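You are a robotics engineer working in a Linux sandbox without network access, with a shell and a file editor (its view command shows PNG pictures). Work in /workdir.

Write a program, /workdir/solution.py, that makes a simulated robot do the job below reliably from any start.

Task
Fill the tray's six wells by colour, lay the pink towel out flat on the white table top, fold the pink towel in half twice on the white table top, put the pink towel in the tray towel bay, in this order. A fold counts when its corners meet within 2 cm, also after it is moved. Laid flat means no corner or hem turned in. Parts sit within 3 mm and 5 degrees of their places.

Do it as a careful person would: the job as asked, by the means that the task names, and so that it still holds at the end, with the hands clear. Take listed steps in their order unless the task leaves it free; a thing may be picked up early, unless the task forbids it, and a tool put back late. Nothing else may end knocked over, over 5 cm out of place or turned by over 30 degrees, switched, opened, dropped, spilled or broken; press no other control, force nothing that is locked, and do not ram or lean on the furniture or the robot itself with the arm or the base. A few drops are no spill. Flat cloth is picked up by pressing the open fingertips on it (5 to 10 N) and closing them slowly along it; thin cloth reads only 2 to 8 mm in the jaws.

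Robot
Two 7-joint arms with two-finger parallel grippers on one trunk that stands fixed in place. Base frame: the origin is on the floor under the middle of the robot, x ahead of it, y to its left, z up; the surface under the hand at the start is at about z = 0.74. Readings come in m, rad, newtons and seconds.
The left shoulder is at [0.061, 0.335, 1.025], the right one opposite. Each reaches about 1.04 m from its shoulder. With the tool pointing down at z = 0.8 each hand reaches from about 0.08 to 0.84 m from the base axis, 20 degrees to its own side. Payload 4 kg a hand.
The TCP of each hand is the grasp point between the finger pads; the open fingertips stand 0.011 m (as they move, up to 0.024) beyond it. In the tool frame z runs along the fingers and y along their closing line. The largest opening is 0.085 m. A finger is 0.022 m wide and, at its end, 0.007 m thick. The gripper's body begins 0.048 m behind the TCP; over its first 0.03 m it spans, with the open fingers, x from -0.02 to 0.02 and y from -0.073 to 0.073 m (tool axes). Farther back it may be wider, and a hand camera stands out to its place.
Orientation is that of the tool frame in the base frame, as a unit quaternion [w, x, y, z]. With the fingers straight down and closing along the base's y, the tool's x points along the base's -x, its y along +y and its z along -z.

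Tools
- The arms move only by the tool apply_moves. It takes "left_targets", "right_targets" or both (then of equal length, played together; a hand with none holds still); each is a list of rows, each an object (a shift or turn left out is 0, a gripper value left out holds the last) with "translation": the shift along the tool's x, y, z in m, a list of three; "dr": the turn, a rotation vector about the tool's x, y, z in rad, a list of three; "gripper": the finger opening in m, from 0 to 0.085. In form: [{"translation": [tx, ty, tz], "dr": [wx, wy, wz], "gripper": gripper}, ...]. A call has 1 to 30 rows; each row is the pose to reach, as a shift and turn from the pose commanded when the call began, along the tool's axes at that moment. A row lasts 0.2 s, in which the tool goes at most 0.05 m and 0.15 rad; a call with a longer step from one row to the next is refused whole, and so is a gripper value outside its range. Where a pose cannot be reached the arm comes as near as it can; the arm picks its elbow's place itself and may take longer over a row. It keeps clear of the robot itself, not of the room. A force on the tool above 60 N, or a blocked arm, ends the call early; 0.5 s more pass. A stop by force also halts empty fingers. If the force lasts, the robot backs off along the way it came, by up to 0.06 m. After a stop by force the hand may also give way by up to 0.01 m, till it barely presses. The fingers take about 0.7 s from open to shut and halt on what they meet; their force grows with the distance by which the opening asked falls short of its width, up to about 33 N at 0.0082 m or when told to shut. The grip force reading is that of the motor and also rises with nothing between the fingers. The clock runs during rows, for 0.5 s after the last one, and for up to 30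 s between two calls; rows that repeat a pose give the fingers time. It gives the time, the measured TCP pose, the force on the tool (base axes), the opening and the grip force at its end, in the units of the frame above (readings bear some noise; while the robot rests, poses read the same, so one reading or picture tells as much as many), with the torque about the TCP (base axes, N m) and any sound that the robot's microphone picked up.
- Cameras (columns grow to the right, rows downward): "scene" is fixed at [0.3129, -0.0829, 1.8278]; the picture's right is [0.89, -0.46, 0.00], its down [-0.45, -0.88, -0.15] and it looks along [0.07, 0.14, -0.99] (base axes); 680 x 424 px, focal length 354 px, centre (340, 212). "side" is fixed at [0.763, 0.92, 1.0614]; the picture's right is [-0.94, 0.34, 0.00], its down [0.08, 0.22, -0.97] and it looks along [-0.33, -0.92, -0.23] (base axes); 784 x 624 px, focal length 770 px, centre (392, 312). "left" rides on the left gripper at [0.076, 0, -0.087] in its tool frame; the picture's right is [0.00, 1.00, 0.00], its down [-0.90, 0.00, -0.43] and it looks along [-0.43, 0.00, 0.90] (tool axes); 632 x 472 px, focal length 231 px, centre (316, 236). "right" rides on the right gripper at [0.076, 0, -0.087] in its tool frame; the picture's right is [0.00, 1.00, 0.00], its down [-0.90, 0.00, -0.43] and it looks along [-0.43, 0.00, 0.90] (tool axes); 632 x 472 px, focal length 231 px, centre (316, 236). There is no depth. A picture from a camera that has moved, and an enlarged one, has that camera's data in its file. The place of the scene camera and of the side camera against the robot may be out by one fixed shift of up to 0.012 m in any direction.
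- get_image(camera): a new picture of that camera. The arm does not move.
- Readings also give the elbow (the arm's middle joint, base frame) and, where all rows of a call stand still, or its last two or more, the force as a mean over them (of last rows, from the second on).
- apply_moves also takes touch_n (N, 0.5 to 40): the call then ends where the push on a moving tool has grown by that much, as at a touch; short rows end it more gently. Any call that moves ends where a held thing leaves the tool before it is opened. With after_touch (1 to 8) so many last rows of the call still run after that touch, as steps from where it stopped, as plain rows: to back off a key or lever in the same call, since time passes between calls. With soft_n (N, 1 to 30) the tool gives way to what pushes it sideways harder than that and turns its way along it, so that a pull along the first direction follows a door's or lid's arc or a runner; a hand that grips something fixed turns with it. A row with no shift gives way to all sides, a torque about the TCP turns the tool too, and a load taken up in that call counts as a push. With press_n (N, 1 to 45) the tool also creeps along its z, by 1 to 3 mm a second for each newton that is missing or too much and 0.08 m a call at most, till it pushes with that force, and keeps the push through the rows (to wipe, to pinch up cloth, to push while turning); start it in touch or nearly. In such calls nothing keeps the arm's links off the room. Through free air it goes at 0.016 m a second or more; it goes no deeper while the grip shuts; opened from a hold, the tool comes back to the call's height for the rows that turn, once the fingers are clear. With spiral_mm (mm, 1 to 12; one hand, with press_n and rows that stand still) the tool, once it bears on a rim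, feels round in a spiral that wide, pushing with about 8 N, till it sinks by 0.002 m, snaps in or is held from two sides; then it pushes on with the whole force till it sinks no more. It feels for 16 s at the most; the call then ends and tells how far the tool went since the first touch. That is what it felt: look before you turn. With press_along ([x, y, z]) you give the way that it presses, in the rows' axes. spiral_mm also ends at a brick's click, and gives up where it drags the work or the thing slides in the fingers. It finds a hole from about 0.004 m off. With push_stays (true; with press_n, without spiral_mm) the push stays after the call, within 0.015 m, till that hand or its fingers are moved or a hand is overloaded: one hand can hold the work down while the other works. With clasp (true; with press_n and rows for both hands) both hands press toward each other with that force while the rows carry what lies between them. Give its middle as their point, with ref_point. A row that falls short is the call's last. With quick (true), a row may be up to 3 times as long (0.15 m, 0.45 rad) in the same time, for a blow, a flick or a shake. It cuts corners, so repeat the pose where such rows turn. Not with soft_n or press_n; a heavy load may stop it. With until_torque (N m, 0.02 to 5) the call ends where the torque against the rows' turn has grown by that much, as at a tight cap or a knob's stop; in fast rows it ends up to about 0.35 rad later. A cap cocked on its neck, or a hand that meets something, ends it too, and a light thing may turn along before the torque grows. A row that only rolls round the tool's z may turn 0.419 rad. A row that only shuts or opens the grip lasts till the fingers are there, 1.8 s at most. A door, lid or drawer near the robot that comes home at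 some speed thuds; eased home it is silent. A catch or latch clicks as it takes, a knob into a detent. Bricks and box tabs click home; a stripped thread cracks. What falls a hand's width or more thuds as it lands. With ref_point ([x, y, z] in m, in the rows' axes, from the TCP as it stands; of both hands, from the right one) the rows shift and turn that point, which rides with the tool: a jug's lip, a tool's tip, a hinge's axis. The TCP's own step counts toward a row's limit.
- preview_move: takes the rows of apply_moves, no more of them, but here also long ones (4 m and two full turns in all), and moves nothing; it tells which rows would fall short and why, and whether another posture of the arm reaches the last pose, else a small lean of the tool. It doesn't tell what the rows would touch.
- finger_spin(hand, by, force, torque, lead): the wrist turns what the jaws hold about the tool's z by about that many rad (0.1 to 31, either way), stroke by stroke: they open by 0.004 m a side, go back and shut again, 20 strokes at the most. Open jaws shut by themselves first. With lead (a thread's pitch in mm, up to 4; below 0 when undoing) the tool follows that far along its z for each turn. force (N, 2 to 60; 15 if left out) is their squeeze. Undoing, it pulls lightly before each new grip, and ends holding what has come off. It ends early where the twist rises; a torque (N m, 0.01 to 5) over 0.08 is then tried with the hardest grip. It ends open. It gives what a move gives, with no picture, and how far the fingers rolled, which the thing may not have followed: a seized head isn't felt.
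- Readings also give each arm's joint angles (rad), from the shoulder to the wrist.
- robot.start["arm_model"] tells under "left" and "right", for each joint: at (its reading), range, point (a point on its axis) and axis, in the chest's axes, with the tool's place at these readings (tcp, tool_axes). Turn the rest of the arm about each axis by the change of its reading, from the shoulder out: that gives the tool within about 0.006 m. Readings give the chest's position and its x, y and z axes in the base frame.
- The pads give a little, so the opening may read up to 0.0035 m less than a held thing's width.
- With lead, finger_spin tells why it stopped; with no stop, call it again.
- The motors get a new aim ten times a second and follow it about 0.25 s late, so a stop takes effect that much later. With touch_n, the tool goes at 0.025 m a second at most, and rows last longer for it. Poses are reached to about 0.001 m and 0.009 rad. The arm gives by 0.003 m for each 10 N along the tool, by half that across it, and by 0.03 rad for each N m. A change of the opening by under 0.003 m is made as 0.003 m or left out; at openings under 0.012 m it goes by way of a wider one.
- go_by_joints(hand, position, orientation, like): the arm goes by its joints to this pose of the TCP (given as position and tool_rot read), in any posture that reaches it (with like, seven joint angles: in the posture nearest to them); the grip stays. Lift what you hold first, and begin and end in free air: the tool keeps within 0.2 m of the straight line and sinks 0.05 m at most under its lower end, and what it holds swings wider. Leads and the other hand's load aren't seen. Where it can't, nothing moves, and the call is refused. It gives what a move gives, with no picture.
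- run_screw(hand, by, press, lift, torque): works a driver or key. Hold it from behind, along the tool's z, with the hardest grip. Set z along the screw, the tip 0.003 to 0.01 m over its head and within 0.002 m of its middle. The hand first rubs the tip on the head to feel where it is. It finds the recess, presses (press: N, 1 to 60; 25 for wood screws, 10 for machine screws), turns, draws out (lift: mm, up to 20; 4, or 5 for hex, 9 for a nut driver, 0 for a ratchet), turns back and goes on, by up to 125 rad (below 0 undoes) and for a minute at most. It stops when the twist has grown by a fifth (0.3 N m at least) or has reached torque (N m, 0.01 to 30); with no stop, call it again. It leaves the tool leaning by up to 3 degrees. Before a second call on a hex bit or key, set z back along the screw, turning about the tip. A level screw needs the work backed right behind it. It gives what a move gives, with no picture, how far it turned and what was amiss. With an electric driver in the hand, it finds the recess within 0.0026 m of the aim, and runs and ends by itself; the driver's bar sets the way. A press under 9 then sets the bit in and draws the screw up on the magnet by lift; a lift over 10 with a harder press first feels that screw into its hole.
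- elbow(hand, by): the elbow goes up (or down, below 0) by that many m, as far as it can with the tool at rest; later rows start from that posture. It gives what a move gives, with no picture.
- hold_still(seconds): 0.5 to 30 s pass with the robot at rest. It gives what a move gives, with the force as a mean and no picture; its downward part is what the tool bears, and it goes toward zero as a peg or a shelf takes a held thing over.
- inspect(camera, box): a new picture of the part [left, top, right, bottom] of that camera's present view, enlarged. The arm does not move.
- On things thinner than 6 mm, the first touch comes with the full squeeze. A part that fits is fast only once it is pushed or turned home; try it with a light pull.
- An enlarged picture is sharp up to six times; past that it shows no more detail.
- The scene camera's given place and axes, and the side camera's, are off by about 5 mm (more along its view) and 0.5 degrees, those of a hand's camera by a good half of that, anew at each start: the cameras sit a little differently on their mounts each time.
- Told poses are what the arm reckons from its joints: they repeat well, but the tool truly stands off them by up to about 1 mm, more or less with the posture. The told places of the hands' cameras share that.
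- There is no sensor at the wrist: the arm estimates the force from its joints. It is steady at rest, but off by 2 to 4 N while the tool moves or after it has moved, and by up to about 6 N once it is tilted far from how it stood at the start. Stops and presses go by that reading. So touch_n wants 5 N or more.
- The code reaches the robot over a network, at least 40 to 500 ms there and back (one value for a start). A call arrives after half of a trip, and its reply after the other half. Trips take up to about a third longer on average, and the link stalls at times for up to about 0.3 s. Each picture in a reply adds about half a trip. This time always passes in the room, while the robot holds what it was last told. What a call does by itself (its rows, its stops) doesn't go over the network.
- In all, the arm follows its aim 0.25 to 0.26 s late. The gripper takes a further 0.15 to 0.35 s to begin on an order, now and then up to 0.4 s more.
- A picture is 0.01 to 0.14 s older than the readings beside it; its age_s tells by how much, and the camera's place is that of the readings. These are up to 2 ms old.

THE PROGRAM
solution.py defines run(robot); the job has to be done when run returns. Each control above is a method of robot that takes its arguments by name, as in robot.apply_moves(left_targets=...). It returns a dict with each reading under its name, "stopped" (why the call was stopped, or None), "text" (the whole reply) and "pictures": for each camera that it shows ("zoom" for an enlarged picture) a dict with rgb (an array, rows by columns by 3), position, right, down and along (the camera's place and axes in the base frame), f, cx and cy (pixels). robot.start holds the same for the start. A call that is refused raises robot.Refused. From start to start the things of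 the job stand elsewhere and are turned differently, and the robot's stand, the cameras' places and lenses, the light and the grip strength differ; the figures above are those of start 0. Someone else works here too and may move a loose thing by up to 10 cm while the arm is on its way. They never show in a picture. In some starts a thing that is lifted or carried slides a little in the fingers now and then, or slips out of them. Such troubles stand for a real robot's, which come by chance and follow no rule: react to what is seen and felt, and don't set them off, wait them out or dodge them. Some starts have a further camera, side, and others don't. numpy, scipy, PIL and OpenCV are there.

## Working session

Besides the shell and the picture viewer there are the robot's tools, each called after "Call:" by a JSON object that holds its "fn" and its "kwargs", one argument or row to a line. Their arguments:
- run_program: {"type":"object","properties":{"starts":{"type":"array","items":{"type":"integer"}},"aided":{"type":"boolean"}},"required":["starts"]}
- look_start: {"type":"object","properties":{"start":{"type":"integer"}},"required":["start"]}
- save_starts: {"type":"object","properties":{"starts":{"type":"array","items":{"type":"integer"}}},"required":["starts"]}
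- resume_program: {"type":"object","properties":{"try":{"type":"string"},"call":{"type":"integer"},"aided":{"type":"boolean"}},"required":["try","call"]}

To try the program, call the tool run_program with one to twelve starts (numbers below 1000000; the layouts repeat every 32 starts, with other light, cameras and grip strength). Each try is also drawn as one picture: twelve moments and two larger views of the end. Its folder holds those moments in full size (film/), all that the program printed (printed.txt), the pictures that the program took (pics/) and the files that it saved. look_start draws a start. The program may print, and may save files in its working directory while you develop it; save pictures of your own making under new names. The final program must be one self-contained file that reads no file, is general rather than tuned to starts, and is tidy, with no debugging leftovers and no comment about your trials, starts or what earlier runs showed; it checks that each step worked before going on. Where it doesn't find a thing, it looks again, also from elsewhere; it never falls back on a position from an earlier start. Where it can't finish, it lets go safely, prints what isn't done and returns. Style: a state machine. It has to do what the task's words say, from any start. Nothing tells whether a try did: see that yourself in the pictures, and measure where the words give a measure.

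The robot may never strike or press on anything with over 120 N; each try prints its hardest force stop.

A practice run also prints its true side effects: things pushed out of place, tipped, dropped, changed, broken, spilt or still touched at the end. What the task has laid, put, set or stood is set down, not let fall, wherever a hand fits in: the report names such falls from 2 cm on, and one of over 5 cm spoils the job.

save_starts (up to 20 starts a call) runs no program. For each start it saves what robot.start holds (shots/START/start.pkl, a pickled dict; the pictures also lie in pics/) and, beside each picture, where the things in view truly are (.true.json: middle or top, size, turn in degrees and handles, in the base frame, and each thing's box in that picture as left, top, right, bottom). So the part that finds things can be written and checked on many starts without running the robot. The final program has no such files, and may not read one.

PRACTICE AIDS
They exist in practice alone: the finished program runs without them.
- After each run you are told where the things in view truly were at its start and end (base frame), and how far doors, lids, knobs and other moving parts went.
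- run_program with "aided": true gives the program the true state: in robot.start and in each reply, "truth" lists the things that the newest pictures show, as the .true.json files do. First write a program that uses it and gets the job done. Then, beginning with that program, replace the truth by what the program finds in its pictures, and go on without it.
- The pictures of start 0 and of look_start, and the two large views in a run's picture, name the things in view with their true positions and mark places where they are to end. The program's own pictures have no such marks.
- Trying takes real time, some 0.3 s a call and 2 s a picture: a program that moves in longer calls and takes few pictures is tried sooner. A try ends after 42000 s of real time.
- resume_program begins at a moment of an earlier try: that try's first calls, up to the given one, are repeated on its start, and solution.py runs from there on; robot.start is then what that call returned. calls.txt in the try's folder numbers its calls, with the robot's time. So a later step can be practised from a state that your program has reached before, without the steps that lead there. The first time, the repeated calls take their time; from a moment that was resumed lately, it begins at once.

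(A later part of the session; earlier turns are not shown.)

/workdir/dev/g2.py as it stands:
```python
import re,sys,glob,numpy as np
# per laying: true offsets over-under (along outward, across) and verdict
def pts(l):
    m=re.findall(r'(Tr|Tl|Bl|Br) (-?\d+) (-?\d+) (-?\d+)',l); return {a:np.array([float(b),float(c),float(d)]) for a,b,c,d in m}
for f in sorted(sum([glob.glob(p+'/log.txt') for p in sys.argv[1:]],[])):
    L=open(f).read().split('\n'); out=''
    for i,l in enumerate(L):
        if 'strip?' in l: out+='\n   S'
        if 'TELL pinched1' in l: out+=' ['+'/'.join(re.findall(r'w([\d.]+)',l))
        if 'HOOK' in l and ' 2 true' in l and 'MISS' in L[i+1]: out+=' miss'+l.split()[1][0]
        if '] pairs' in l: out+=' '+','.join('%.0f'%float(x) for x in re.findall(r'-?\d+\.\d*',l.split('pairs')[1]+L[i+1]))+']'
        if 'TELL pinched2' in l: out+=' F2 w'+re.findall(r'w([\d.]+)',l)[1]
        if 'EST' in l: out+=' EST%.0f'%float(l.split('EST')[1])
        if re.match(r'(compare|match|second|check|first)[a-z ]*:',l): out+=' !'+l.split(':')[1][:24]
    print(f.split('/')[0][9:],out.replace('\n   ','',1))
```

Call:
{"fn": "run_program", "kwargs": {
  "starts": [68,69,70,71,72,73,74,75,76,77,78,79],
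  "aided": true
}}

```text
start 68: the program ran to its end; ended at 6060 s after 3812 calls; force stops 0; side effects: none; picture: runs/078_start68/film.png
truly, at the start (base frame, m): green mask cup middle [0.558, 0.133, 0.763], turned 152.0 degrees; orange scrub pot middle [0.569, 0.326, 0.765], turned -94.0 degrees; blue toner flask middle [0.492, 0.012, 0.783], turned -157.0 degrees; black charcoal tub middle [0.584, 0.264, 0.766], turned 23.0 degrees; red balm stick middle [0.368, -0.005, 0.771], turned 34.0 degrees; purple face roller middle [0.745, 0.424, 0.796], turned -105.0 degrees; pink towel middle [0.818, 0.198, 0.759], its own corners [[0.832, 0.202, 0.743], [0.936, 0.191, 0.744], [0.729, 0.123, 0.743], [0.797, 0.305, 0.749]], 37% lying open; white table top top [0.608, -0.256, 0.74], turned 90.0 degrees; tray towel bay top [0.39, 0.225, 0.745], turned 90.0 degrees; roller holder middle [0.648, 0.393, 0.753], turned -90.0 degrees; facial tray middle [0.39, 0.269, 0.752], turned -90.0 degrees
truly, at the end (base frame, m): green mask cup middle [0.464, 0.375, 0.768], turned 168.0 degrees; orange scrub pot middle [0.402, 0.394, 0.77], turned -96.0 degrees; blue toner flask middle [0.36, 0.351, 0.788], turned -157.0 degrees; black charcoal tub middle [0.306, 0.368, 0.771], turned 83.0 degrees; red balm stick middle [0.342, 0.4, 0.776], turned 26.0 degrees; purple face roller middle [0.414, 0.35, 0.802], turned -159.0 degrees; pink towel middle [0.394, 0.243, 0.762], its own corners [[0.456, 0.178, 0.763], [0.463, 0.165, 0.751], [0.461, 0.174, 0.748], [0.47, 0.23, 0.748]], 25% lying open; white table top top [0.608, -0.256, 0.74], turned 90.0 degrees; tray towel bay top [0.39, 0.225, 0.745], turned 90.0 degrees; folded grey t-shirt middle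 [0.462, -0.79, 0.769], turned -89.0 degrees; folded grey t-shirt middle [0.479, -0.785, 0.749], turned -91.0 degrees; facial tray middle [0.39, 0.269, 0.752], turned -90.0 degrees

start 69: the program ran to its end; ended at 2833 s after 1957 calls; force stops 0; side effects: none; picture: runs/078_start69/film.png
truly, at the start (base frame, m): green mask cup middle [0.543, 0.45, 0.763], turned 83.0 degrees; orange scrub pot middle [0.578, 0.367, 0.765], turned -115.0 degrees; blue toner flask middle [0.578, 0.236, 0.783], turned 80.0 degrees; black charcoal tub middle [0.567, 0.003, 0.766], turned 43.0 degrees; red balm stick middle [0.704, 0.155, 0.771], turned -126.0 degrees; purple face roller middle [0.61, 0.452, 0.796], turned -130.0 degrees; pink towel middle [0.78, 0.25, 0.759], its own corners [[0.798, 0.26, 0.743], [0.884, 0.192, 0.748], [0.644, 0.157, 0.743], [0.786, 0.38, 0.743]], 38% lying open; white table top top [0.608, -0.206, 0.74], turned 90.0 degrees; tray towel bay top [0.39, 0.275, 0.745], turned 90.0 degrees; facial tray middle [0.39, 0.319, 0.752], turned -90.0 degrees; roller holder middle [0.648, 0.444, 0.753], turned -90.0 degrees
truly, at the end (base frame, m): green mask cup middle [0.465, 0.424, 0.768], turned 98.0 degrees; orange scrub pot middle [0.402, 0.444, 0.77], turned -103.0 degrees; blue toner flask middle [0.36, 0.401, 0.788], turned 67.0 degrees; black charcoal tub middle [0.305, 0.417, 0.771], turned 92.0 degrees; red balm stick middle [0.342, 0.449, 0.776], turned -6.0 degrees; purple face roller middle [0.413, 0.395, 0.801], turned -165.0 degrees; pink towel middle [0.402, 0.27, 0.76], its own corners [[0.466, 0.192, 0.748], [0.46, 0.187, 0.749], [0.465, 0.186, 0.757], [0.469, 0.201, 0.771]], 25% lying open; white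 table top top [0.608, -0.206, 0.74], turned 90.0 degrees; tray towel bay top [0.39, 0.275, 0.745], turned 90.0 degrees; folded grey t-shirt middle [0.462, -0.74, 0.769], turned -89.0 degrees; folded grey t-shirt middle [0.479, -0.735, 0.749], turned -91.0 degrees; facial tray middle [0.39, 0.319, 0.752], turned -90.0 degrees; roller holder middle [0.648, 0.444, 0.753], turned -90.0 degrees

start 70: the program ran to its end; ended at 658 s after 366 calls; force stops 0; side effects: none; picture: runs/078_start70/film.png
truly, at the start (base frame, m): green mask cup middle [0.497, 0.355, 0.763], turned -88.0 degrees; orange scrub pot middle [0.496, 0.273, 0.765], turned -115.0 degrees; blue toner flask middle [0.565, 0.095, 0.783], turned -26.0 degrees; black charcoal tub middle [0.632, -0.067, 0.766], turned 56.0 degrees; red balm stick middle [0.593, 0.023, 0.771], turned 32.0 degrees; purple face roller middle [0.766, 0.399, 0.796], turned -25.0 degrees; pink towel middle [0.757, 0.215, 0.758], its own corners [[0.773, 0.225, 0.743], [0.871, 0.178, 0.744], [0.646, 0.14, 0.743], [0.733, 0.34, 0.744]], 37% lying open; white table top top [0.558, -0.256, 0.74], turned 90.0 degrees; tray towel bay top [0.34, 0.225, 0.745], turned 90.0 degrees; facial tray middle [0.34, 0.269, 0.752], turned -90.0 degrees; roller holder middle [0.598, 0.394, 0.753], turned -90.0 degrees
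truly, at the end (base frame, m): green mask cup middle [0.415, 0.374, 0.768], turned -88.0 degrees; orange scrub pot middle [0.353, 0.393, 0.77], turned -69.0 degrees; blue toner flask middle [0.311, 0.351, 0.788], turned -26.0 degrees; black charcoal tub middle [0.255, 0.367, 0.771], turned 9.0 degrees; red balm stick middle [0.292, 0.4, 0.776], turned 92.0 degrees; purple face roller middle [0.361, 0.345, 0.801], turned 0.0 degrees; pink towel middle [0.35, 0.242, 0.763], its own corners [[0.411, 0.165, 0.757], [0.421, 0.203, 0.748], [0.433, 0.227, 0.748], [0.404, 0.164, 0.765]], 22% lying open; white table top top [0.558, -0.256, 0.74], turned 90.0 degrees; tray towel bay top [0.34, 0.225, 0.745], turned 90.0 degrees; folded grey t-shirt middle [0.412, -0.79, 0.769], turned -89.0 degrees; folded grey t-shirt middle [0.429, -0.785, 0.749], turned -91.0 degrees; facial tray middle [0.34, 0.269, 0.752], turned -90.0 degrees; roller holder middle [0.598, 0.394, 0.753], turned -90.0 degrees

start 71: the program ran to its end; ended at 1637 s after 946 calls; force stops 0; side effects: none; picture: runs/078_start71/film.png
truly, at the start (base frame, m): green mask cup middle [0.575, 0.258, 0.763], turned -115.0 degrees; orange scrub pot middle [0.594, 0.17, 0.765], turned -65.0 degrees; blue toner flask middle [0.631, -0.052, 0.783], turned 108.0 degrees; black charcoal tub middle [0.457, -0.136, 0.766], turned 30.0 degrees; red balm stick middle [0.545, 0.098, 0.771], turned 125.0 degrees; purple face roller middle [0.801, 0.312, 0.796], turned -161.0 degrees; pink towel middle [0.772, 0.115, 0.761], its own corners [[0.772, 0.142, 0.743], [0.883, 0.087, 0.746], [0.681, 0.032, 0.743], [0.745, 0.233, 0.753]], 29% lying open; white table top top [0.608, -0.306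, 0.74], turned 90.0 degrees; tray towel bay top [0.39, 0.175, 0.745], turned 90.0 degrees; facial tray middle [0.39, 0.219, 0.752], turned -90.0 degrees; roller holder middle [0.648, 0.343, 0.753], turned -90.0 degrees
truly, at the end (base frame, m): green mask cup middle [0.464, 0.323, 0.768], turned -100.0 degrees; orange scrub pot middle [0.402, 0.343, 0.77], turned -35.0 degrees; blue toner flask middle [0.36, 0.301, 0.788], turned 109.0 degrees; black charcoal tub middle [0.305, 0.317, 0.771], turned 75.0 degrees; red balm stick middle [0.341, 0.348, 0.776], turned -175.0 degrees; purple face roller middle [0.413, 0.295, 0.801], turned -180.0 degrees; pink towel middle [0.391, 0.173, 0.76], its own corners [[0.465, 0.105, 0.753], [0.467, 0.1, 0.761], [0.47, 0.114, 0.764], [0.459, 0.103, 0.748]], 25% lying open; white table top top [0.608, -0.306, 0.74], turned 90.0 degrees; tray towel bay top [0.39, 0.175, 0.745], turned 90.0 degrees; folded grey t-shirt middle [0.462, -0.84, 0.769], turned -89.0 degrees; folded grey t-shirt middle [0.479, -0.835, 0.749], turned -91.0 degrees; facial tray middle [0.39, 0.219, 0.752], turned -90.0 degrees

start 72: the program ran to its end; ended at 964 s after 691 calls; force stops 0; side effects: none; picture: runs/078_start72/film.png
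truly, at the start (base frame, m): green mask cup middle [0.614, 0.389, 0.763], turned 172.0 degrees; orange scrub pot middle [0.619, 0.221, 0.765], turned 102.0 degrees; blue toner flask middle [0.459, -0.008, 0.783], turned 112.0 degrees; black charcoal tub middle [0.595, 0.311, 0.766], turned -44.0 degrees; red balm stick middle [0.642, 0.118, 0.771], turned -128.0 degrees; purple face roller middle [0.582, -0.029, 0.796], turned -175.0 degrees; pink towel middle [0.826, 0.206, 0.758], its own corners [[0.84, 0.214, 0.743], [0.938, 0.172, 0.746], [0.719, 0.104, 0.743], [0.79, 0.337, 0.743]], 37% lying open; white table top top [0.658, -0.256, 0.74], turned 90.0 degrees; tray towel bay top [0.44, 0.225, 0.745], turned 90.0 degrees; roller holder middle [0.698, 0.394, 0.753], turned -90.0 degrees; facial tray middle [0.44, 0.269, 0.752], turned -90.0 degrees
truly, at the end (base frame, m): green mask cup middle [0.514, 0.373, 0.768], turned 172.0 degrees; orange scrub pot middle [0.452, 0.393, 0.77], turned 132.0 degrees; blue toner flask middle [0.409, 0.351, 0.788], turned 127.0 degrees; black charcoal tub middle [0.354, 0.367, 0.771], turned -28.0 degrees; red balm stick middle [0.391, 0.398, 0.776], turned -68.0 degrees; purple face roller middle [0.462, 0.345, 0.801], turned 180.0 degrees; pink towel middle [0.443, 0.226, 0.764], its own corners [[0.513, 0.166, 0.765], [0.51, 0.156, 0.749], [0.512, 0.156, 0.756], [0.512, 0.151, 0.765]], 22% lying open; white table top top [0.658, -0.256, 0.74], turned 90.0 degrees; tray towel bay top [0.44, 0.225, 0.745], turned 90.0 degrees; folded grey t-shirt middle [0.512, -0.79, 0.769], turned -89.0 degrees; folded grey t-shirt middle [0.529, -0.785, 0.749], turned -91.0 degrees; facial tray middle [0.44, 0.269, 0.752], turned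 -90.0 degrees

start 73: the program ran to its end; ended at 568 s after 367 calls; force stops 0; side effects: none; picture: runs/078_start73/film.png
truly, at the start (base frame, m): green mask cup middle [0.501, 0.358, 0.763], turned -94.0 degrees; orange scrub pot middle [0.562, 0.266, 0.765], turned -179.0 degrees; blue toner flask middle [0.537, 0.143, 0.783], turned -68.0 degrees; black charcoal tub middle [0.49, -0.073, 0.766], turned -114.0 degrees; red balm stick middle [0.533, 0.008, 0.771], turned 6.0 degrees; purple face roller middle [0.732, 0.349, 0.796], turned 13.0 degrees; pink towel middle [0.724, 0.131, 0.759], its own corners [[0.738, 0.145, 0.743], [0.842, 0.105, 0.749], [0.62, 0.026, 0.743], [0.678, 0.263, 0.743]], 38% lying open; white table top top [0.558, -0.306, 0.74], turned 90.0 degrees; tray towel bay top [0.34, 0.175, 0.745], turned 90.0 degrees; roller holder middle [0.598, 0.343, 0.753], turned -90.0 degrees; facial tray middle [0.34, 0.219, 0.752], turned -90.0 degrees
truly, at the end (base frame, m): green mask cup middle [0.415, 0.323, 0.768], turned -94.0 degrees; orange scrub pot middle [0.352, 0.343, 0.77], turned -150.0 degrees; blue toner flask middle [0.31, 0.301, 0.788], turned -84.0 degrees; black charcoal tub middle [0.254, 0.316, 0.771], turned -69.0 degrees; red balm stick middle [0.291, 0.348, 0.776], turned 95.0 degrees; purple face roller middle [0.361, 0.294, 0.801], turned -15.0 degrees; pink towel middle [0.347, 0.171, 0.759], its own corners [[0.418, 0.091, 0.76], [0.405, 0.085, 0.756], [0.413, 0.094, 0.748], [0.418, 0.1, 0.768]], 25% lying open; white table top top [0.558, -0.306, 0.74], turned 90.0 degrees; tray towel bay top [0.34, 0.174, 0.745], turned 90.0 degrees; folded grey t-shirt middle [0.412, -0.84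, 0.769], turned -89.0 degrees; folded grey t-shirt middle [0.429, -0.835, 0.749], turned -91.0 degrees; facial tray middle [0.34, 0.218, 0.752], turned -90.0 degrees; roller holder middle [0.598, 0.343, 0.753], turned -90.0 degrees

start 74: the program ran to its end; ended at 4164 s after 2902 calls; force stops 0; side effects: none; picture: runs/078_start74/film.png
truly, at the start (base frame, m): green mask cup middle [0.57, 0.509, 0.763], turned -27.0 degrees; orange scrub pot middle [0.576, 0.41, 0.765], turned -97.0 degrees; blue toner flask middle [0.68, 0.08, 0.783], turned -98.0 degrees; black charcoal tub middle [0.703, 0.15, 0.766], turned -10.0 degrees; red balm stick middle [0.455, 0.131, 0.771], turned -160.0 degrees; purple face roller middle [0.856, 0.377, 0.796], turned 173.0 degrees; pink towel middle [0.765, 0.29, 0.759], its own corners [[0.776, 0.297, 0.743], [0.878, 0.254, 0.746], [0.652, 0.203, 0.743], [0.741, 0.417, 0.744]], 36% lying open; white table top top [0.608, -0.156, 0.74], turned 90.0 degrees; tray towel bay top [0.39, 0.325, 0.745], turned 90.0 degrees; roller holder middle [0.648, 0.494, 0.753], turned -90.0 degrees; facial tray middle [0.39, 0.369, 0.752], turned -90.0 degrees
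truly, at the end (base frame, m): green mask cup middle [0.463, 0.474, 0.768], turned -26.0 degrees; orange scrub pot middle [0.401, 0.493, 0.77], turned -84.0 degrees; blue toner flask middle [0.359, 0.451, 0.788], turned -111.0 degrees; black charcoal tub middle [0.305, 0.467, 0.771], turned 80.0 degrees; red balm stick middle [0.341, 0.499, 0.776], turned -100.0 degrees; purple face roller middle [0.412, 0.45, 0.802], turned -151.0 degrees; pink towel middle [0.384, 0.324, 0.762], its own corners [[0.452, 0.256, 0.752], [0.464, 0.254, 0.764], [0.465, 0.271, 0.763], [0.44, 0.258, 0.748]], 25% lying open; white table top top [0.608, -0.156, 0.74], turned 90.0 degrees; tray towel bay top [0.39, 0.325, 0.745], turned 90.0 degrees; folded grey t-shirt middle [0.462, -0.69, 0.769], turned -89.0 degrees; folded grey t-shirt middle [0.479, -0.685, 0.749], turned -91.0 degrees; facial tray middle [0.39, 0.369, 0.752], turned -90.0 degrees; roller holder middle [0.648, 0.494, 0.753], turned -90.0 degrees

start 75: the program ran to its end; ended at 612 s after 410 calls; force stops 0; side effects: none; picture: runs/078_start75/film.png
truly, at the start (base frame, m): green mask cup middle [0.629, 0.208, 0.763], turned -115.0 degrees; orange scrub pot middle [0.619, 0.062, 0.765], turned 146.0 degrees; blue toner flask middle [0.672, -0.014, 0.783], turned 91.0 degrees; black charcoal tub middle [0.634, 0.132, 0.766], turned -161.0 degrees; red balm stick middle [0.567, -0.111, 0.771], turned 12.0 degrees; purple face roller middle [0.734, 0.315, 0.8], turned -71.0 degrees; pink towel middle [0.801, 0.131, 0.759], its own corners [[0.809, 0.145, 0.743], [0.913, 0.095, 0.748], [0.702, 0.005, 0.743], [0.768, 0.261, 0.744]], 36% lying open; white table top top [0.658,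 -0.356, 0.74], turned 90.0 degrees; tray towel bay top [0.44, 0.125, 0.745], turned 90.0 degrees; facial tray middle [0.44, 0.169, 0.752], turned -90.0 degrees; roller holder middle [0.734, 0.314, 0.753], turned -71.0 degrees
truly, at the end (base frame, m): green mask cup middle [0.513, 0.274, 0.768], turned -116.0 degrees; orange scrub pot middle [0.451, 0.292, 0.77], turned -170.0 degrees; blue toner flask middle [0.409, 0.251, 0.788], turned 47.0 degrees; black charcoal tub middle [0.354, 0.267, 0.771], turned -115.0 degrees; red balm stick middle [0.391, 0.298, 0.776], turned 72.0 degrees; purple face roller middle [0.462, 0.245, 0.801], turned -14.0 degrees; pink towel middle [0.439, 0.134, 0.761], its own corners [[0.51, 0.054, 0.758], [0.511, 0.068, 0.764], [0.511, 0.068, 0.748], [0.499, 0.059, 0.753]], 25% lying open; white table top top [0.658, -0.356, 0.74], turned 90.0 degrees; tray towel bay top [0.44, 0.125, 0.745], turned 90.0 degrees; folded grey t-shirt middle [0.512, -0.89, 0.769], turned -89.0 degrees; folded grey t-shirt middle [0.529, -0.885, 0.749], turned -91.0 degrees

start 76: the program ran to its end; ended at 3166 s after 2397 calls; force stops 0; side effects: none; picture: runs/078_start76/film.png
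truly, at the start (base frame, m): green mask cup middle [0.504, 0.393, 0.763], turned -90.0 degrees; orange scrub pot middle [0.569, 0.311, 0.765], turned -40.0 degrees; blue toner flask middle [0.569, 0.08, 0.783], turned 176.0 degrees; black charcoal tub middle [0.46, -0.049, 0.766], turned 107.0 degrees; red balm stick middle [0.501, 0.251, 0.771], turned 82.0 degrees; purple face roller middle [0.664, 0.414, 0.796], turned -84.0 degrees; pink towel middle [0.728, 0.181, 0.759], its own corners [[0.739, 0.187, 0.743], [0.842, 0.149, 0.748], [0.622, 0.072, 0.743], [0.695, 0.309, 0.743]], 37% lying open; white table top top [0.558, -0.256, 0.74], turned 90.0 degrees; tray towel bay top [0.34, 0.225, 0.745], turned 90.0 degrees; roller holder middle [0.598, 0.394, 0.753], turned -90.0 degrees; facial tray middle [0.34, 0.269, 0.752], turned -90.0 degrees
truly, at the end (base frame, m): green mask cup middle [0.412, 0.376, 0.768], turned -104.0 degrees; orange scrub pot middle [0.35, 0.395, 0.77], turned -27.0 degrees; blue toner flask middle [0.309, 0.352, 0.788], turned 176.0 degrees; black charcoal tub middle [0.254, 0.368, 0.771], turned 167.0 degrees; red balm stick middle [0.29, 0.4, 0.776], turned 128.0 degrees; purple face roller middle [0.359, 0.351, 0.802], turned -172.0 degrees; pink towel middle [0.348, 0.238, 0.763], its own corners [[0.412, 0.176, 0.765], [0.417, 0.178, 0.748], [0.417, 0.174, 0.754], [0.414, 0.163, 0.763]], 23% lying open; white table top top [0.558, -0.256, 0.74], turned 90.0 degrees; tray towel bay top [0.339, 0.226, 0.745], turned 90.0 degrees; folded grey t-shirt middle [0.412, -0.79, 0.769], turned -89.0 degrees; folded grey t-shirt middle [0.429, -0.785, 0.749], turned -91.0 degrees; facial tray middle [0.339, 0.27, 0.752], turned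 -90.0 degrees; roller holder middle [0.598, 0.394, 0.753], turned -90.0 degrees

start 77: the program ran to its end; ended at 2683 s after 1848 calls; force stops 0; side effects: none; picture: runs/078_start77/film.png
truly, at the start (base frame, m): green mask cup middle [0.566, 0.438, 0.763], turned -95.0 degrees; orange scrub pot middle [0.612, 0.349, 0.765], turned 128.0 degrees; blue toner flask middle [0.517, 0.057, 0.783], turned -87.0 degrees; black charcoal tub middle [0.58, 0.269, 0.766], turned 64.0 degrees; red balm stick middle [0.487, 0.005, 0.771], turned -134.0 degrees; purple face roller middle [0.729, 0.458, 0.796], turned -23.0 degrees; pink towel middle [0.798, 0.235, 0.759], its own corners [[0.811, 0.245, 0.743], [0.913, 0.222, 0.753], [0.701, 0.142, 0.743], [0.79, 0.338, 0.757]], 32% lying open; white table top top [0.608, -0.206, 0.74], turned 90.0 degrees; tray towel bay top [0.39, 0.275, 0.745], turned 90.0 degrees; facial tray middle [0.39, 0.319, 0.752], turned -90.0 degrees; roller holder middle [0.648, 0.443, 0.753], turned -90.0 degrees
truly, at the end (base frame, m): green mask cup middle [0.464, 0.423, 0.768], turned -92.0 degrees; orange scrub pot middle [0.402, 0.442, 0.77], turned 148.0 degrees; blue toner flask middle [0.36, 0.401, 0.788], turned -87.0 degrees; black charcoal tub middle [0.306, 0.417, 0.771], turned 63.0 degrees; red balm stick middle [0.343, 0.449, 0.776], turned -14.0 degrees; purple face roller middle [0.411, 0.395, 0.801], turned 15.0 degrees; pink towel middle [0.386, 0.278, 0.763], its own corners [[0.462, 0.221, 0.764], [0.463, 0.208, 0.754], [0.452, 0.212, 0.754], [0.448, 0.213, 0.748]], 23% lying open; white table top top [0.608, -0.206, 0.74], turned 90.0 degrees; tray towel bay top [0.39, 0.275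, 0.745], turned 90.0 degrees; folded grey t-shirt middle [0.462, -0.74, 0.769], turned -89.0 degrees; folded grey t-shirt middle [0.479, -0.735, 0.749], turned -91.0 degrees; facial tray middle [0.39, 0.319, 0.752], turned -90.0 degrees; roller holder middle [0.648, 0.443, 0.753], turned -90.0 degrees

start 78: the program ran to its end; ended at 7510 s after 4551 calls; force stops 0; side effects: none; picture: runs/078_start78/film.png
truly, at the start (base frame, m): green mask cup middle [0.501, 0.341, 0.763], turned -113.0 degrees; orange scrub pot middle [0.516, 0.254, 0.765], turned -119.0 degrees; blue toner flask middle [0.421, -0.048, 0.783], turned 82.0 degrees; black charcoal tub middle [0.321, -0.031, 0.766], turned 110.0 degrees; red balm stick middle [0.535, 0.073, 0.771], turned -42.0 degrees; purple face roller middle [0.688, 0.444, 0.796], turned 19.0 degrees; pink towel middle [0.746, 0.203, 0.758], its own corners [[0.758, 0.215, 0.743], [0.856, 0.173, 0.746], [0.652, 0.129, 0.743], [0.703, 0.324, 0.743]], 35% lying open; white table top top [0.558, -0.256, 0.74], turned 90.0 degrees; tray towel bay top [0.34, 0.225, 0.745], turned 90.0 degrees; roller holder middle [0.598, 0.393, 0.753], turned -90.0 degrees; facial tray middle [0.34, 0.269, 0.752], turned -90.0 degrees
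truly, at the end (base frame, m): green mask cup middle [0.414, 0.374, 0.768], turned -113.0 degrees; orange scrub pot middle [0.352, 0.392, 0.77], turned -89.0 degrees; blue toner flask middle [0.31, 0.351, 0.788], turned 96.0 degrees; black charcoal tub middle [0.255, 0.366, 0.771], turned 169.0 degrees; red balm stick middle [0.292, 0.398, 0.776], turned 33.0 degrees; purple face roller middle [0.359, 0.349, 0.802], turned 7.0 degrees; pink towel middle [0.553, -0.144, 0.755], its own corners [[0.626, -0.221, 0.744], [0.62, -0.23, 0.746], [0.636, -0.146, 0.776], [0.632, -0.121, 0.767]], 26% lying open; white table top top [0.558, -0.256, 0.74], turned 90.0 degrees; tray towel bay top [0.34, 0.225, 0.745], turned 90.0 degrees; folded grey t-shirt middle [0.412, -0.79, 0.769], turned -89.0 degrees; folded grey t-shirt middle [0.429, -0.785, 0.749], turned -91.0 degrees; facial tray middle [0.34, 0.269, 0.752], turned -90.0 degrees; roller holder middle [0.598, 0.393, 0.753], turned -90.0 degrees

start 79: the program ran to its end; ended at 3150 s after 2068 calls; force stops 0; side effects: none; picture: runs/078_start79/film.png
truly, at the start (base frame, m): green mask cup middle [0.567, 0.241, 0.763], turned -77.0 degrees; orange scrub pot middle [0.466, 0.024, 0.765], turned -156.0 degrees; blue toner flask middle [0.713, 0.334, 0.783], turned -113.0 degrees; black charcoal tub middle [0.61, -0.098, 0.766], turned -174.0 degrees; red balm stick middle [0.589, -0.003, 0.771], turned 71.0 degrees; purple face roller middle [0.537, 0.398, 0.796], turned -180.0 degrees; pink towel middle [0.785, 0.145, 0.758], its own corners [[0.8, 0.152, 0.743], [0.883, 0.082, 0.748], [0.652, 0.069, 0.743], [0.79, 0.276, 0.744]], 37% lying open; white table top top [0.608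, -0.306, 0.74], turned 90.0 degrees; tray towel bay top [0.39, 0.175, 0.745], turned 90.0 degrees; facial tray middle [0.39, 0.219, 0.752], turned -90.0 degrees; roller holder middle [0.648, 0.344, 0.753], turned -90.0 degrees
truly, at the end (base frame, m): green mask cup middle [0.464, 0.324, 0.768], turned -61.0 degrees; orange scrub pot middle [0.402, 0.343, 0.77], turned -94.0 degrees; blue toner flask middle [0.36, 0.301, 0.788], turned -142.0 degrees; black charcoal tub middle [0.305, 0.317, 0.771], turned -40.0 degrees; red balm stick middle [0.342, 0.349, 0.776], turned 132.0 degrees; purple face roller middle [0.412, 0.295, 0.801], turned 180.0 degrees; pink towel middle [0.392, 0.171, 0.763], its own corners [[0.461, 0.111, 0.767], [0.464, 0.105, 0.749], [0.463, 0.104, 0.755], [0.464, 0.096, 0.761]], 23% lying open; white table top top [0.608, -0.306, 0.74], turned 90.0 degrees; tray towel bay top [0.39, 0.175, 0.745], turned 90.0 degrees; folded grey t-shirt middle [0.462, -0.84, 0.769], turned -89.0 degrees; folded grey t-shirt middle [0.479, -0.835, 0.749], turned -91.0 degrees; facial tray middle [0.39, 0.219, 0.752], turned -90.0 degrees
```

```bash
cd /workdir/runs; for d in 078_*; do echo "== $d: $(grep -c '== first fold' $d/log.txt) folds, $(grep -c '== stow' $d/log.txt) stows"; grep -E '^[a-z][a-z ]*: ' $d/log.txt | cut -c1-70 | sort | uniq -c | sort -rn | grep -vE "carry:|insert:|grasp:|approach:|choose:" | head -8; done
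```

```text
== 078_start68: 8 folds, 3 stows
      3 spread by one: a move was stopped: stopped in row 3 (right hand): the 
      3 compare corners: the first fold's corners do not meet
      3 check wells: the purple part does not sit in its well
      2 pick up: the fingers do not get down round the purple part
      2 check second fold: the second fold's corners do not meet
      2 check all: the purple part does not sit in its well
      1 spread by two: a move was stopped: stopped in row 8 (right hand): the 
      1 spread by two: a move was stopped: stopped in row 16 (left hand): the 
== 078_start69: 6 folds, 3 stows
      2 compare corners: the first fold's corners do not meet
      1 spread by one: a move was stopped: stopped in row 20 (right hand): the
      1 pick up: the fingers do not get down round the purple part
      1 check second fold: the second fold's corners do not meet
      1 check bay: the towel does not lie neatly in the bay
      1 check all: the purple part does not sit in its well
== 078_start70: 1 folds, 1 stows
== 078_start71: 2 folds, 1 stows
      1 spread by two: a move was stopped: stopped in row 8 (left hand): the h
      1 compare corners: the first fold's corners do not meet
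== 078_start72: 2 folds, 1 stows
      1 spread by two: a move was stopped: stopped in row 3 (right hand): the 
      1 check second fold: the second fold has gone wrong
== 078_start73: 1 folds, 1 stows
== 078_start74: 7 folds, 3 stows
     10 pick up: the fingers do not get down round the purple part
      2 check second fold: the second fold has gone wrong
      2 check all: the purple part does not sit in its well
      1 spread by two: a move was stopped: stopped in row 3 (left hand): the h
      1 spread by one: a move was stopped: stopped in row 23 (left hand): the 
      1 spread by one: a move was stopped: stopped in row 19 (right hand): the
      1 compare corners: the first fold's corners do not meet
      1 check second fold: the second fold's corners do not meet
== 078_start75: 1 folds, 1 stows
== 078_start76: 6 folds, 2 stows
     10 pick up: the fingers do not get down round the purple part
      4 compare corners: the first fold's corners do not meet
      2 check all: the purple part does not sit in its well
      1 spread by two: a move was stopped: stopped in row 3 (right hand): the 
      1 spread by one: a move was stopped: stopped in row 26 (left hand): the 
      1 check wells: the purple part does not sit in its well
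      1 check wells: the green part does not sit in its well
== 078_start77: 6 folds, 2 stows
      3 check second fold: the second fold's corners do not meet
      1 spread by one: a move was stopped: stopped in row 3 (left hand): the h
      1 compare corners: the first fold's corners do not meet
      1 check bay: a corner of the towel is turned back
== 078_start78: 13 folds, 2 stows
     10 pick up: the fingers do not get down round the purple part
      6 check second fold: the second fold's corners do not meet
      4 check second fold: the second fold has gone wrong
      3 spread by two: a move was stopped: stopped in row 3 (right hand): the 
      2 spread by two: the left hand has no hold on the towel
      2 spread by two: a move was stopped: stopped in row 3 (left hand): the h
      2 check wells: the purple part does not sit in its well
      1 spread by two: the right hand has no hold on the towel
== 078_start79: 7 folds, 2 stows
      2 compare corners: the first fold's corners do not meet
      2 check second fold: the second fold's corners do not meet
      1 spread by two: the left hand has no hold on the towel
      1 check second fold: the second fold has gone wrong
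      1 check all: the green part does not sit in its well
```

```bash
cd /workdir/runs; python3 ../dev/g2.py '078_*' | cut -c1-260
```

```text
68 S [2.4/2.8 4,11,13,-8] [2.4/2.8 6,7,9,-9] F2 w5.6 missl [4.1/3.2 [2.8/3.2 11,5,9,-2] F2 w5.6 [2.4/3.2 10,-2,15,-13] [2.4/2.8 12,0,12,-10] ! the first fold's corner
   S [0.0/2.8 [0.0/2.8 [4.1/3.2 [4.1/2.8 [2.8/3.6 4,14,10,-9] [2.8/3.6 10,-16,5,-6] ! the first fold's corner
   S [3.2/2.8 7,6,4,-2] F2 w7.1 [2.8/2.4 8,4,12,-19] [2.8/2.8 [3.2/2.8 10,4,7,-10] F2 w8.0 EST19 ! the second fold's corne
   S [2.8/2.4 3,7,9,-3] F2 w8.8 EST12 EST15 ! the purple part does no
   S [0.0/2.4 [4.1/3.2 [3.6/3.2 5,6,10,-13] [3.2/3.6 6,5,2,-0] F2 w8.0 EST16 EST19 ! the purple part does no ! the purple part does no ! the purple part does no ! the purple part does no
   S [2.8/2.8 4,10,9,-7] F2 w8.0 EST20 ! the second fold's corne
   S [2.8/2.4 11,-3,12,-2] F2 w6.4 [4.3/2.8 [4.8/2.8 [4.8/2.4 [1.5/2.0 [4.1/0.0 ! the first fold's corner
   S [2.4/3.2 [2.8/2.8 9,2,10,-20] [2.8/3.2 6,9,5,-7] F2 w8.0 EST17 EST15
69 S [3.3/2.6 8,3,10,-12] [3.3/4.0 [3.3/5.0 [3.3/5.6 [3.3/1.7 9,5,14,-29] [2.6/2.0 ! the first fold's corner
   S [3.3/2.6 9,1,9,-11] [2.6/5.0 [2.6/5.0 [2.6/4.0 8,-0,11,-16] [3.3/4.3 [4.0/2.3 ! the first fold's corner
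   S [4.0/3.6 missl 0,-16,9,-6] [7.9/3.6 [4.0/3.6 4,8,11,-7] F2 w9.6 EST15 ! the towel does not lie 
   S [4.0/4.3 4,6,4,-7] F2 w8.3 EST19 ! the second fold's corne
   S [3.3/2.6 11,4,14,-8] [4.0/3.3 13,4,8,-4] F2 w8.3 EST12 EST11 ! the purple part does no
   S [3.6/3.3 0,10,10,-5] [3.6/3.6 4,1,10,-9] F2 w6.9 [3.3/3.6 7,-2,8,-7] F2 w8.3 EST17 EST16
70 S [3.2/3.6 4,10,12,-5] F2 w10.4 EST15 EST13
71 S [3.1/2.8 missl 18,-1,8,4] [0.0/2.5 missl [3.6/2.5 missl [0.0/3.9 missl [4.5/3.9 missl [2.0/3.6 missl ! the first fold's corner
   S [2.8/3.1 1,3,13,-13] [2.8/3.6 11,-1,4,-2] F2 w7.6 EST16 EST15
72 S [2.7/2.7 6,8,11,-8] F2 w8.6 ! the second fold has gon
   S [3.5/3.9 7,9,10,-10] F2 w8.6 EST14 EST15
73 S [3.6/4.8 1,10,6,-9] [3.2/3.2 4,3,9,-8] F2 w8.0 EST14 EST16
74 S [3.5/2.8 missl 8,-6,10,-9] F2 w8.4 ! the second fold has gon
   S [3.2/2.4 9,4,4,-4] F2 w8.0 EST17 EST19 ! the towel's corners no 
   S [3.5/0.0 [3.5/0.0 [3.5/0.0 [3.5/3.8 9,11,6,11] [3.2/3.8 9,11,11,15] [3.5/3.8 6,13,9,9] ! the first fold's corner
   S missr [3.5/2.8 1,19,10,-2] [0.0/2.8 [3.8/2.8 7,7,9,-4] F2 w8.4 ! the second fold has gon
   S [3.2/2.4 6,8,11,-4] F2 w9.1 EST26 ! the second fold's corne
   S [3.5/2.8 8,9,12,-13] [3.5/2.4 [3.2/3.2 [3.2/2.4 missr 14,3,9,-2] F2 w10.1 EST17 EST17 ! the purple part does no
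   S [3.2/2.4 13,7,8,3] [3.5/2.4 10,5,2,4] F2 w10.1 EST17 EST19 ! the purple part does no
75 S missr [2.5/2.5 8,3,11,-14] [2.9/2.9 7,3,9,-10] F2 w7.6 EST15 EST15
76 S [2.8/3.2 7,6,11,-5] F2 w7.6 EST14 EST16 ! the purple part does no ! the green part does not
   S [3.2/3.6 13,3,4,-2] F2 w6.0 [3.6/4.4 [3.2/2.8 12,4,12,-13] [3.2/5.2 [3.6/4.4 [3.6/4.4 ! the first fold's corner
   S [0.0/3.2 [3.6/3.2 5,10,13,-8] [4.0/3.6 4,10,13,-5] F2 w6.8 [4.0/3.2 6,9,14,-6] [4.4/3.2 9,11,9,1] F2 w4.4 [4.0/3.2 5,9,16,-6] ! the first fold's corner
   S [3.2/3.2 16,6,-4,-6] [3.2/3.2 10,8,15,-9] [3.2/3.2 14,6,5,-1] [3.2/3.6 [3.2/2.8 13,8,15,-19] [3.6/6.0 ! the first fold's corner
   S [2.4/4.0 3,12,12,-7] [2.8/4.4 7,2,8,-4] F2 w4.4 [2.4/3.6 [2.8/4.4 [3.6/2.8 [2.8/2.8 11,0,18,-12] ! the first fold's corner
   S [3.2/3.6 4,15,15,-7] [3.2/4.0 7,5,2,-7] F2 w8.4 EST14 EST14 ! the purple part does no ! the purple part does no
77 S [2.3/2.3 9,3,8,-8] F2 w7.2 [2.9/3.5 [2.3/3.5 [2.9/3.2 10,8,14,-24] [2.3/4.3 [2.9/2.0 14,5,10,-17] ! the first fold's corner
   S [3.2/2.9 4,6,6,-3] F2 w8.1 EST18 ! the second fold's corne
   S [2.3/2.3 7,12,13,-15] [2.3/2.9 9,11,9,-7] F2 w7.5 EST19 ! the second fold's corne
   S [3.2/0.0 [2.3/0.0 [2.9/4.1 8,2,11,-2] F2 w8.4 EST16 ! a corner of the towel i
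   S [2.9/2.9 10,2,8,-3] F2 w9.3 EST20 ! the second fold's corne
   S [2.3/4.1 -1,9,7,-10] [2.3/2.9 5,4,6,-7] F2 w8.4 EST17 EST18
78 S [3.2/2.5 8,6,6,-6] F2 w8.5 EST20 ! the second fold's corne
   S [3.2/2.7 2,1,8,-15] [2.7/2.7 7,4,6,-7] F2 w8.5 EST21 ! the second fold's corne
   S [3.2/2.7 5,2,7,-1] F2 w8.8 ! the second fold has gon
   S [2.7/2.7 10,3,14,-1] F2 w8.8 ! the second fold has gon
   S [3.5/2.5 8,8,7,-3] F2 w8.8 ! the second fold has gon
   S [2.7/2.7 3,9,8,-9] F2 w4.7 [2.7/2.7 7,1,11,-13] [2.7/2.7 10,4,11,-6] F2 w8.5 EST26 ! the second fold's corne
   S [3.5/0.0 [4.0/0.0 [5.5/4.5 missr [3.5/4.0 9,-3,6,8] F2 w8.0 ! the second fold has gon
   S [2.7/2.7 6,3,6,-4] F2 w8.0 EST14 EST14 ! the purple part does no ! the purple part does no ! the purple part does no
   S [3.5/2.7 5,9,8,-7] F2 w8.8 EST18 EST20 ! the towel's corners no 
   S [2.7/2.7 7,2,8,-3] F2 w8.0 EST19 ! the second fold's corne
   S [3.5/2.7 4,7,6,-8] F2 w9.5 EST28 ! the second fold's corne
   S [2.7/2.5 4,10,12,-6] F2 w9.2 EST19 ! the second fold's corne
   S [3.5/2.7 2,10,7,-0] [2.5/3.2 7,2,10,-12] [2.7/2.5 6,3,12,-6] F2 w8.5
79 S [3.2/3.5 9,6,5,-1] F2 w8.5 EST13 EST14 ! the green part does not
   S [2.7/2.7 7,3,5,-12] F2 w6.5 [2.5/4.5 [2.7/4.5 [2.7/0.0 [2.7/4.5 [2.7/3.5 11,6,17,-26] ! the first fold's corner
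   S [4.0/2.7 7,-7,7,-0] F2 w9.2 EST22 ! the second fold's corne
   S [3.2/3.2 6,2,8,-20] [3.2/7.5 [3.2/6.5 missl [3.5/5.5 [3.2/2.7 [3.2/2.5 ! the first fold's corner
   S [4.0/2.5 6,7,4,-0] F2 w8.8 ! the second fold has gon
   S [3.5/2.5 6,4,4,-4] F2 w8.5 EST21 ! the second fold's corne
   S [3.2/3.2 2,8,7,-5] F2 w8.0 EST11 EST15
```

```bash
cd /workdir/runs; cat ../dev/src/40_wells.py | sed -n '/def sight_tray/,/def survey/p'; cat ../dev/src/40_wells.py | sed -n '/def sits/,$p'; for s in 68 69 74 76 78 79; do echo "== $s"; grep -n -B4 -E "^check (all|wells):" 078_start$s/log.txt | cut -c1-200 | grep -v "==" | head -14; done
```

```text
    def sight_tray(self):
        """Brings the tray's place up to date from the first lookout that shows enough of its rings."""
        for view in self.lookouts():
            self.hide_parts(view)
            if self.follow_tray([view]):
                return

    def check(self):
        """Sees that every part sits in its well."""
        self.sight_tray()
        views = self.well_views()
        stash('wells', views=views, tray=self.tray, seated=self.seated)
        for self.target in KINDS:
            if not self.sits(self.target, views):
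                raise Setback(f"the {self.target} part does not sit in its well")
        return "find room"
    def sits(self, colour, views):
        """Whether the views show a part upright on the floor of its well. Notes it as seated or not."""
        kind, seat = KINDS[colour], self.tray.seat(colour)
        self.seated.pop(colour, None)
        views = [view.without([piece for other in map(self.in_well, self.seated) for piece in other.pieces() + other.cap()
                               if norm(other.foot - view.place) < norm(seat - view.place) + 0.005]) for view in views]
        freedoms = shifts(LEVEL, 0.001) + shifts([UP], 0.003) + turns(LEVEL, 0.03) + turns([UP], 0.3 * kind.has_head)
        guesses = [Part(kind, foot, turn_about(UP * spin)) for foot in (seat, self.tray.well(colour))
                   for spin in (np.arange(8) * math.pi / 8 if kind.has_head else [0.0])]
        part, share = max((guess.fitted(views, freedoms, 0.004, above=self.tray.top[2] + 0.004) for guess in guesses),
                          key=lambda fit: fit[1])
        note('sits', colour, share, (part.foot - seat) * 1000, math.degrees(part.tilt))
        in_place = (np.abs(part.foot - seat) < [0.003, 0.003, 0.006]).all() and part.tilt < 0.07
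        if in_place and share > (0.5 if kind.flat_top else 0.3):
            self.seated[colour] = turn_about(UP * angle_of(part.rot[:, 0]))
        return colour in self.seated

    def sight_tray(self):
        """Brings the tray's place up to date from the first lookout that shows enough of its rings."""
        for view in self.lookouts():
            self.hide_parts(view)
            if self.follow_tray([view]):
                return

    def check(self):
        """Sees that every part sits in its well."""
        self.sight_tray()
        views = self.well_views()
        stash('wells', views=views, tray=self.tray, seated=self.seated)
        for self.target in KINDS:
            if not self.sits(self.target, views):
                raise Setback(f"the {self.target} part does not sit in its well")
        return "find room"
== 68
727-[2609.1] sits black 0.9007 [ 0.1296 -0.2765 -0.488 ] 1.1946
728-[2609.1] sits red 0.7829 [ 0.3736 -0.0277  0.436 ] 0.4453
729-[2609.1] sits blue 0.5158 [-0.3573 -0.2602  0.123 ] 1.2766
730-[2609.1] sits purple 0.3191 [ 0.4424 -0.1741 17.0732] 0.2723
731:check all: the purple part does not sit in its well
--
1051-[4058.3] sits black 0.8701 [ 0.5154 -0.2597 -0.4716] 1.2907
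1052-[4058.3] sits red 0.7717 [ 0.6667 -0.1158  0.6065] 0.4445
1053-[4058.3] sits blue 0.5312 [-0.1518 -0.3282  0.7129] 1.4133
1054-[4058.3] sits purple 0.2857 [-0.1997  0.2631  0.7032] 0.9157
1055:check all: the purple part does not sit in its well
--
1063-[4104.2] sits black 0.8792 [-0.0198 -0.2363 -0.5665] 0.8822
1064-[4104.2] sits red 0.7568 [0.2224 0.0661 0.6438] 0.374
== 69
690-[2259.1] sits black 0.8844 [ 0.0086 -0.0666 -0.8795] 0.0568
691-[2259.1] sits red 0.8035 [-0.1213  0.174   0.2238] 0.5147
692-[2259.1] sits blue 0.5688 [-0.2639 -0.3942  0.1262] 0.2383
693-[2259.1] sits purple 0.2781 [ 0.188   0.2926 -0.0754] 0.9626
694:check all: the purple part does not sit in its well
== 74
817-[2689.8] sits black 0.8433 [ 0.8594  0.0726 -1.8368] 2.2796
818-[2689.8] sits red 0.7797 [ 0.6331  0.1846 -0.1965] 1.3694
819-[2689.8] sits blue 0.514 [ 0.497  -0.2521  0.6248] 0.7663
820-[2689.8] sits purple 0.2793 [ 0.0524 -0.1358 -0.0093] 0.8786
821:check all: the purple part does not sit in its well
--
1040-[3628.5] sits black 0.7842 [ 0.8949  0.2811 -1.1188] 2.7038
1041-[3628.5] sits red 0.7821 [0.7579 0.3754 0.1027] 1.4957
1042-[3628.5] sits blue 0.5882 [ 0.4447 -0.0297  0.5736] 1.3082
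1043-[3628.5] sits purple 0.269 [-0.0129 -0.2336  1.1792] 1.3558
1044:check all: the purple part does not sit in its well
== 76
197-[ 647.1] sits black 0.7485 [ 0.1017  0.0875 -1.4344] 0.7638
198-[ 647.1] sits red 0.7273 [-0.0211  0.5544  0.1289] 0.5582
199-[ 647.1] sits blue 0.5054 [ 0.4703  0.2205 -0.5795] 0.4913
200-[ 647.1] sits purple 0.2787 [0.1632 0.297  0.7283] 1.3001
201:check all: the purple part does not sit in its well
--
217-   KEEP 23 wells call 519 0.25
218-[ 742.6] sits green 0.3923 [-0.0193 -0.123   1.2716] 0.688
219:check wells: the green part does not sit in its well
--
910-[2650.6] sits black 0.741 [-0.5054  0.0136 -1.2439] 0.9127
911-[2650.6] sits red 0.7143 [-0.5319  0.2119  0.4511] 1.3692
912-[2650.6] sits blue 0.4898 [-0.7209 -0.4663  0.6785] 0.2705
913-[2650.6] sits purple 0.1921 [-0.3852  0.2993 20.0494] 1.3059
== 78
1010-[4203.6] sits black 0.8467 [ 0.2596 -0.2727  0.1971] 1.719
1011-[4203.6] sits red 0.787 [ 0.607  -0.3854  0.8511] 0.7542
1012-[4203.6] sits blue 0.625 [ 0.4966 -0.2625  0.2657] 0.7068
1013-[4203.6] sits purple 0.2928 [ 0.7697  0.088  16.9164] 0.3977
1014:check all: the purple part does not sit in its well
--
1033-[4308.1] sits black 0.78 [0.3258 0.0432 0.5236] 1.1987
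1034-[4308.1] sits red 0.7365 [0.789  0.2272 1.3083] 0.2362
1035-[4308.1] sits blue 0.5918 [0.7437 0.1197 0.3584] 0.7094
1036-[4308.1] sits purple 0.2703 [-0.4783 -0.0194 18.0325] 1.1412
1037:check wells: the purple part does not sit in its well
--
1060-[4428.6] sits black 0.8435 [ 0.3767 -0.0756  0.1573] 1.5475
1061-[4428.6] sits red 0.7669 [ 0.8433 -0.1092  0.916 ] 0.5453
== 79
196-[ 674.7] packet corners [[-3.0, 1.0], [3.0, -1.0], [-9.0, 3.0], [6.0, 2.0]] EST 14.4499
198-   KEEP 22 wells call 452 0.23
199-[ 692.8] sits green 0.4649 [ 0.3119 -0.0018  0.4283] 0.2723
200:check all: the green part does not sit in its well
```

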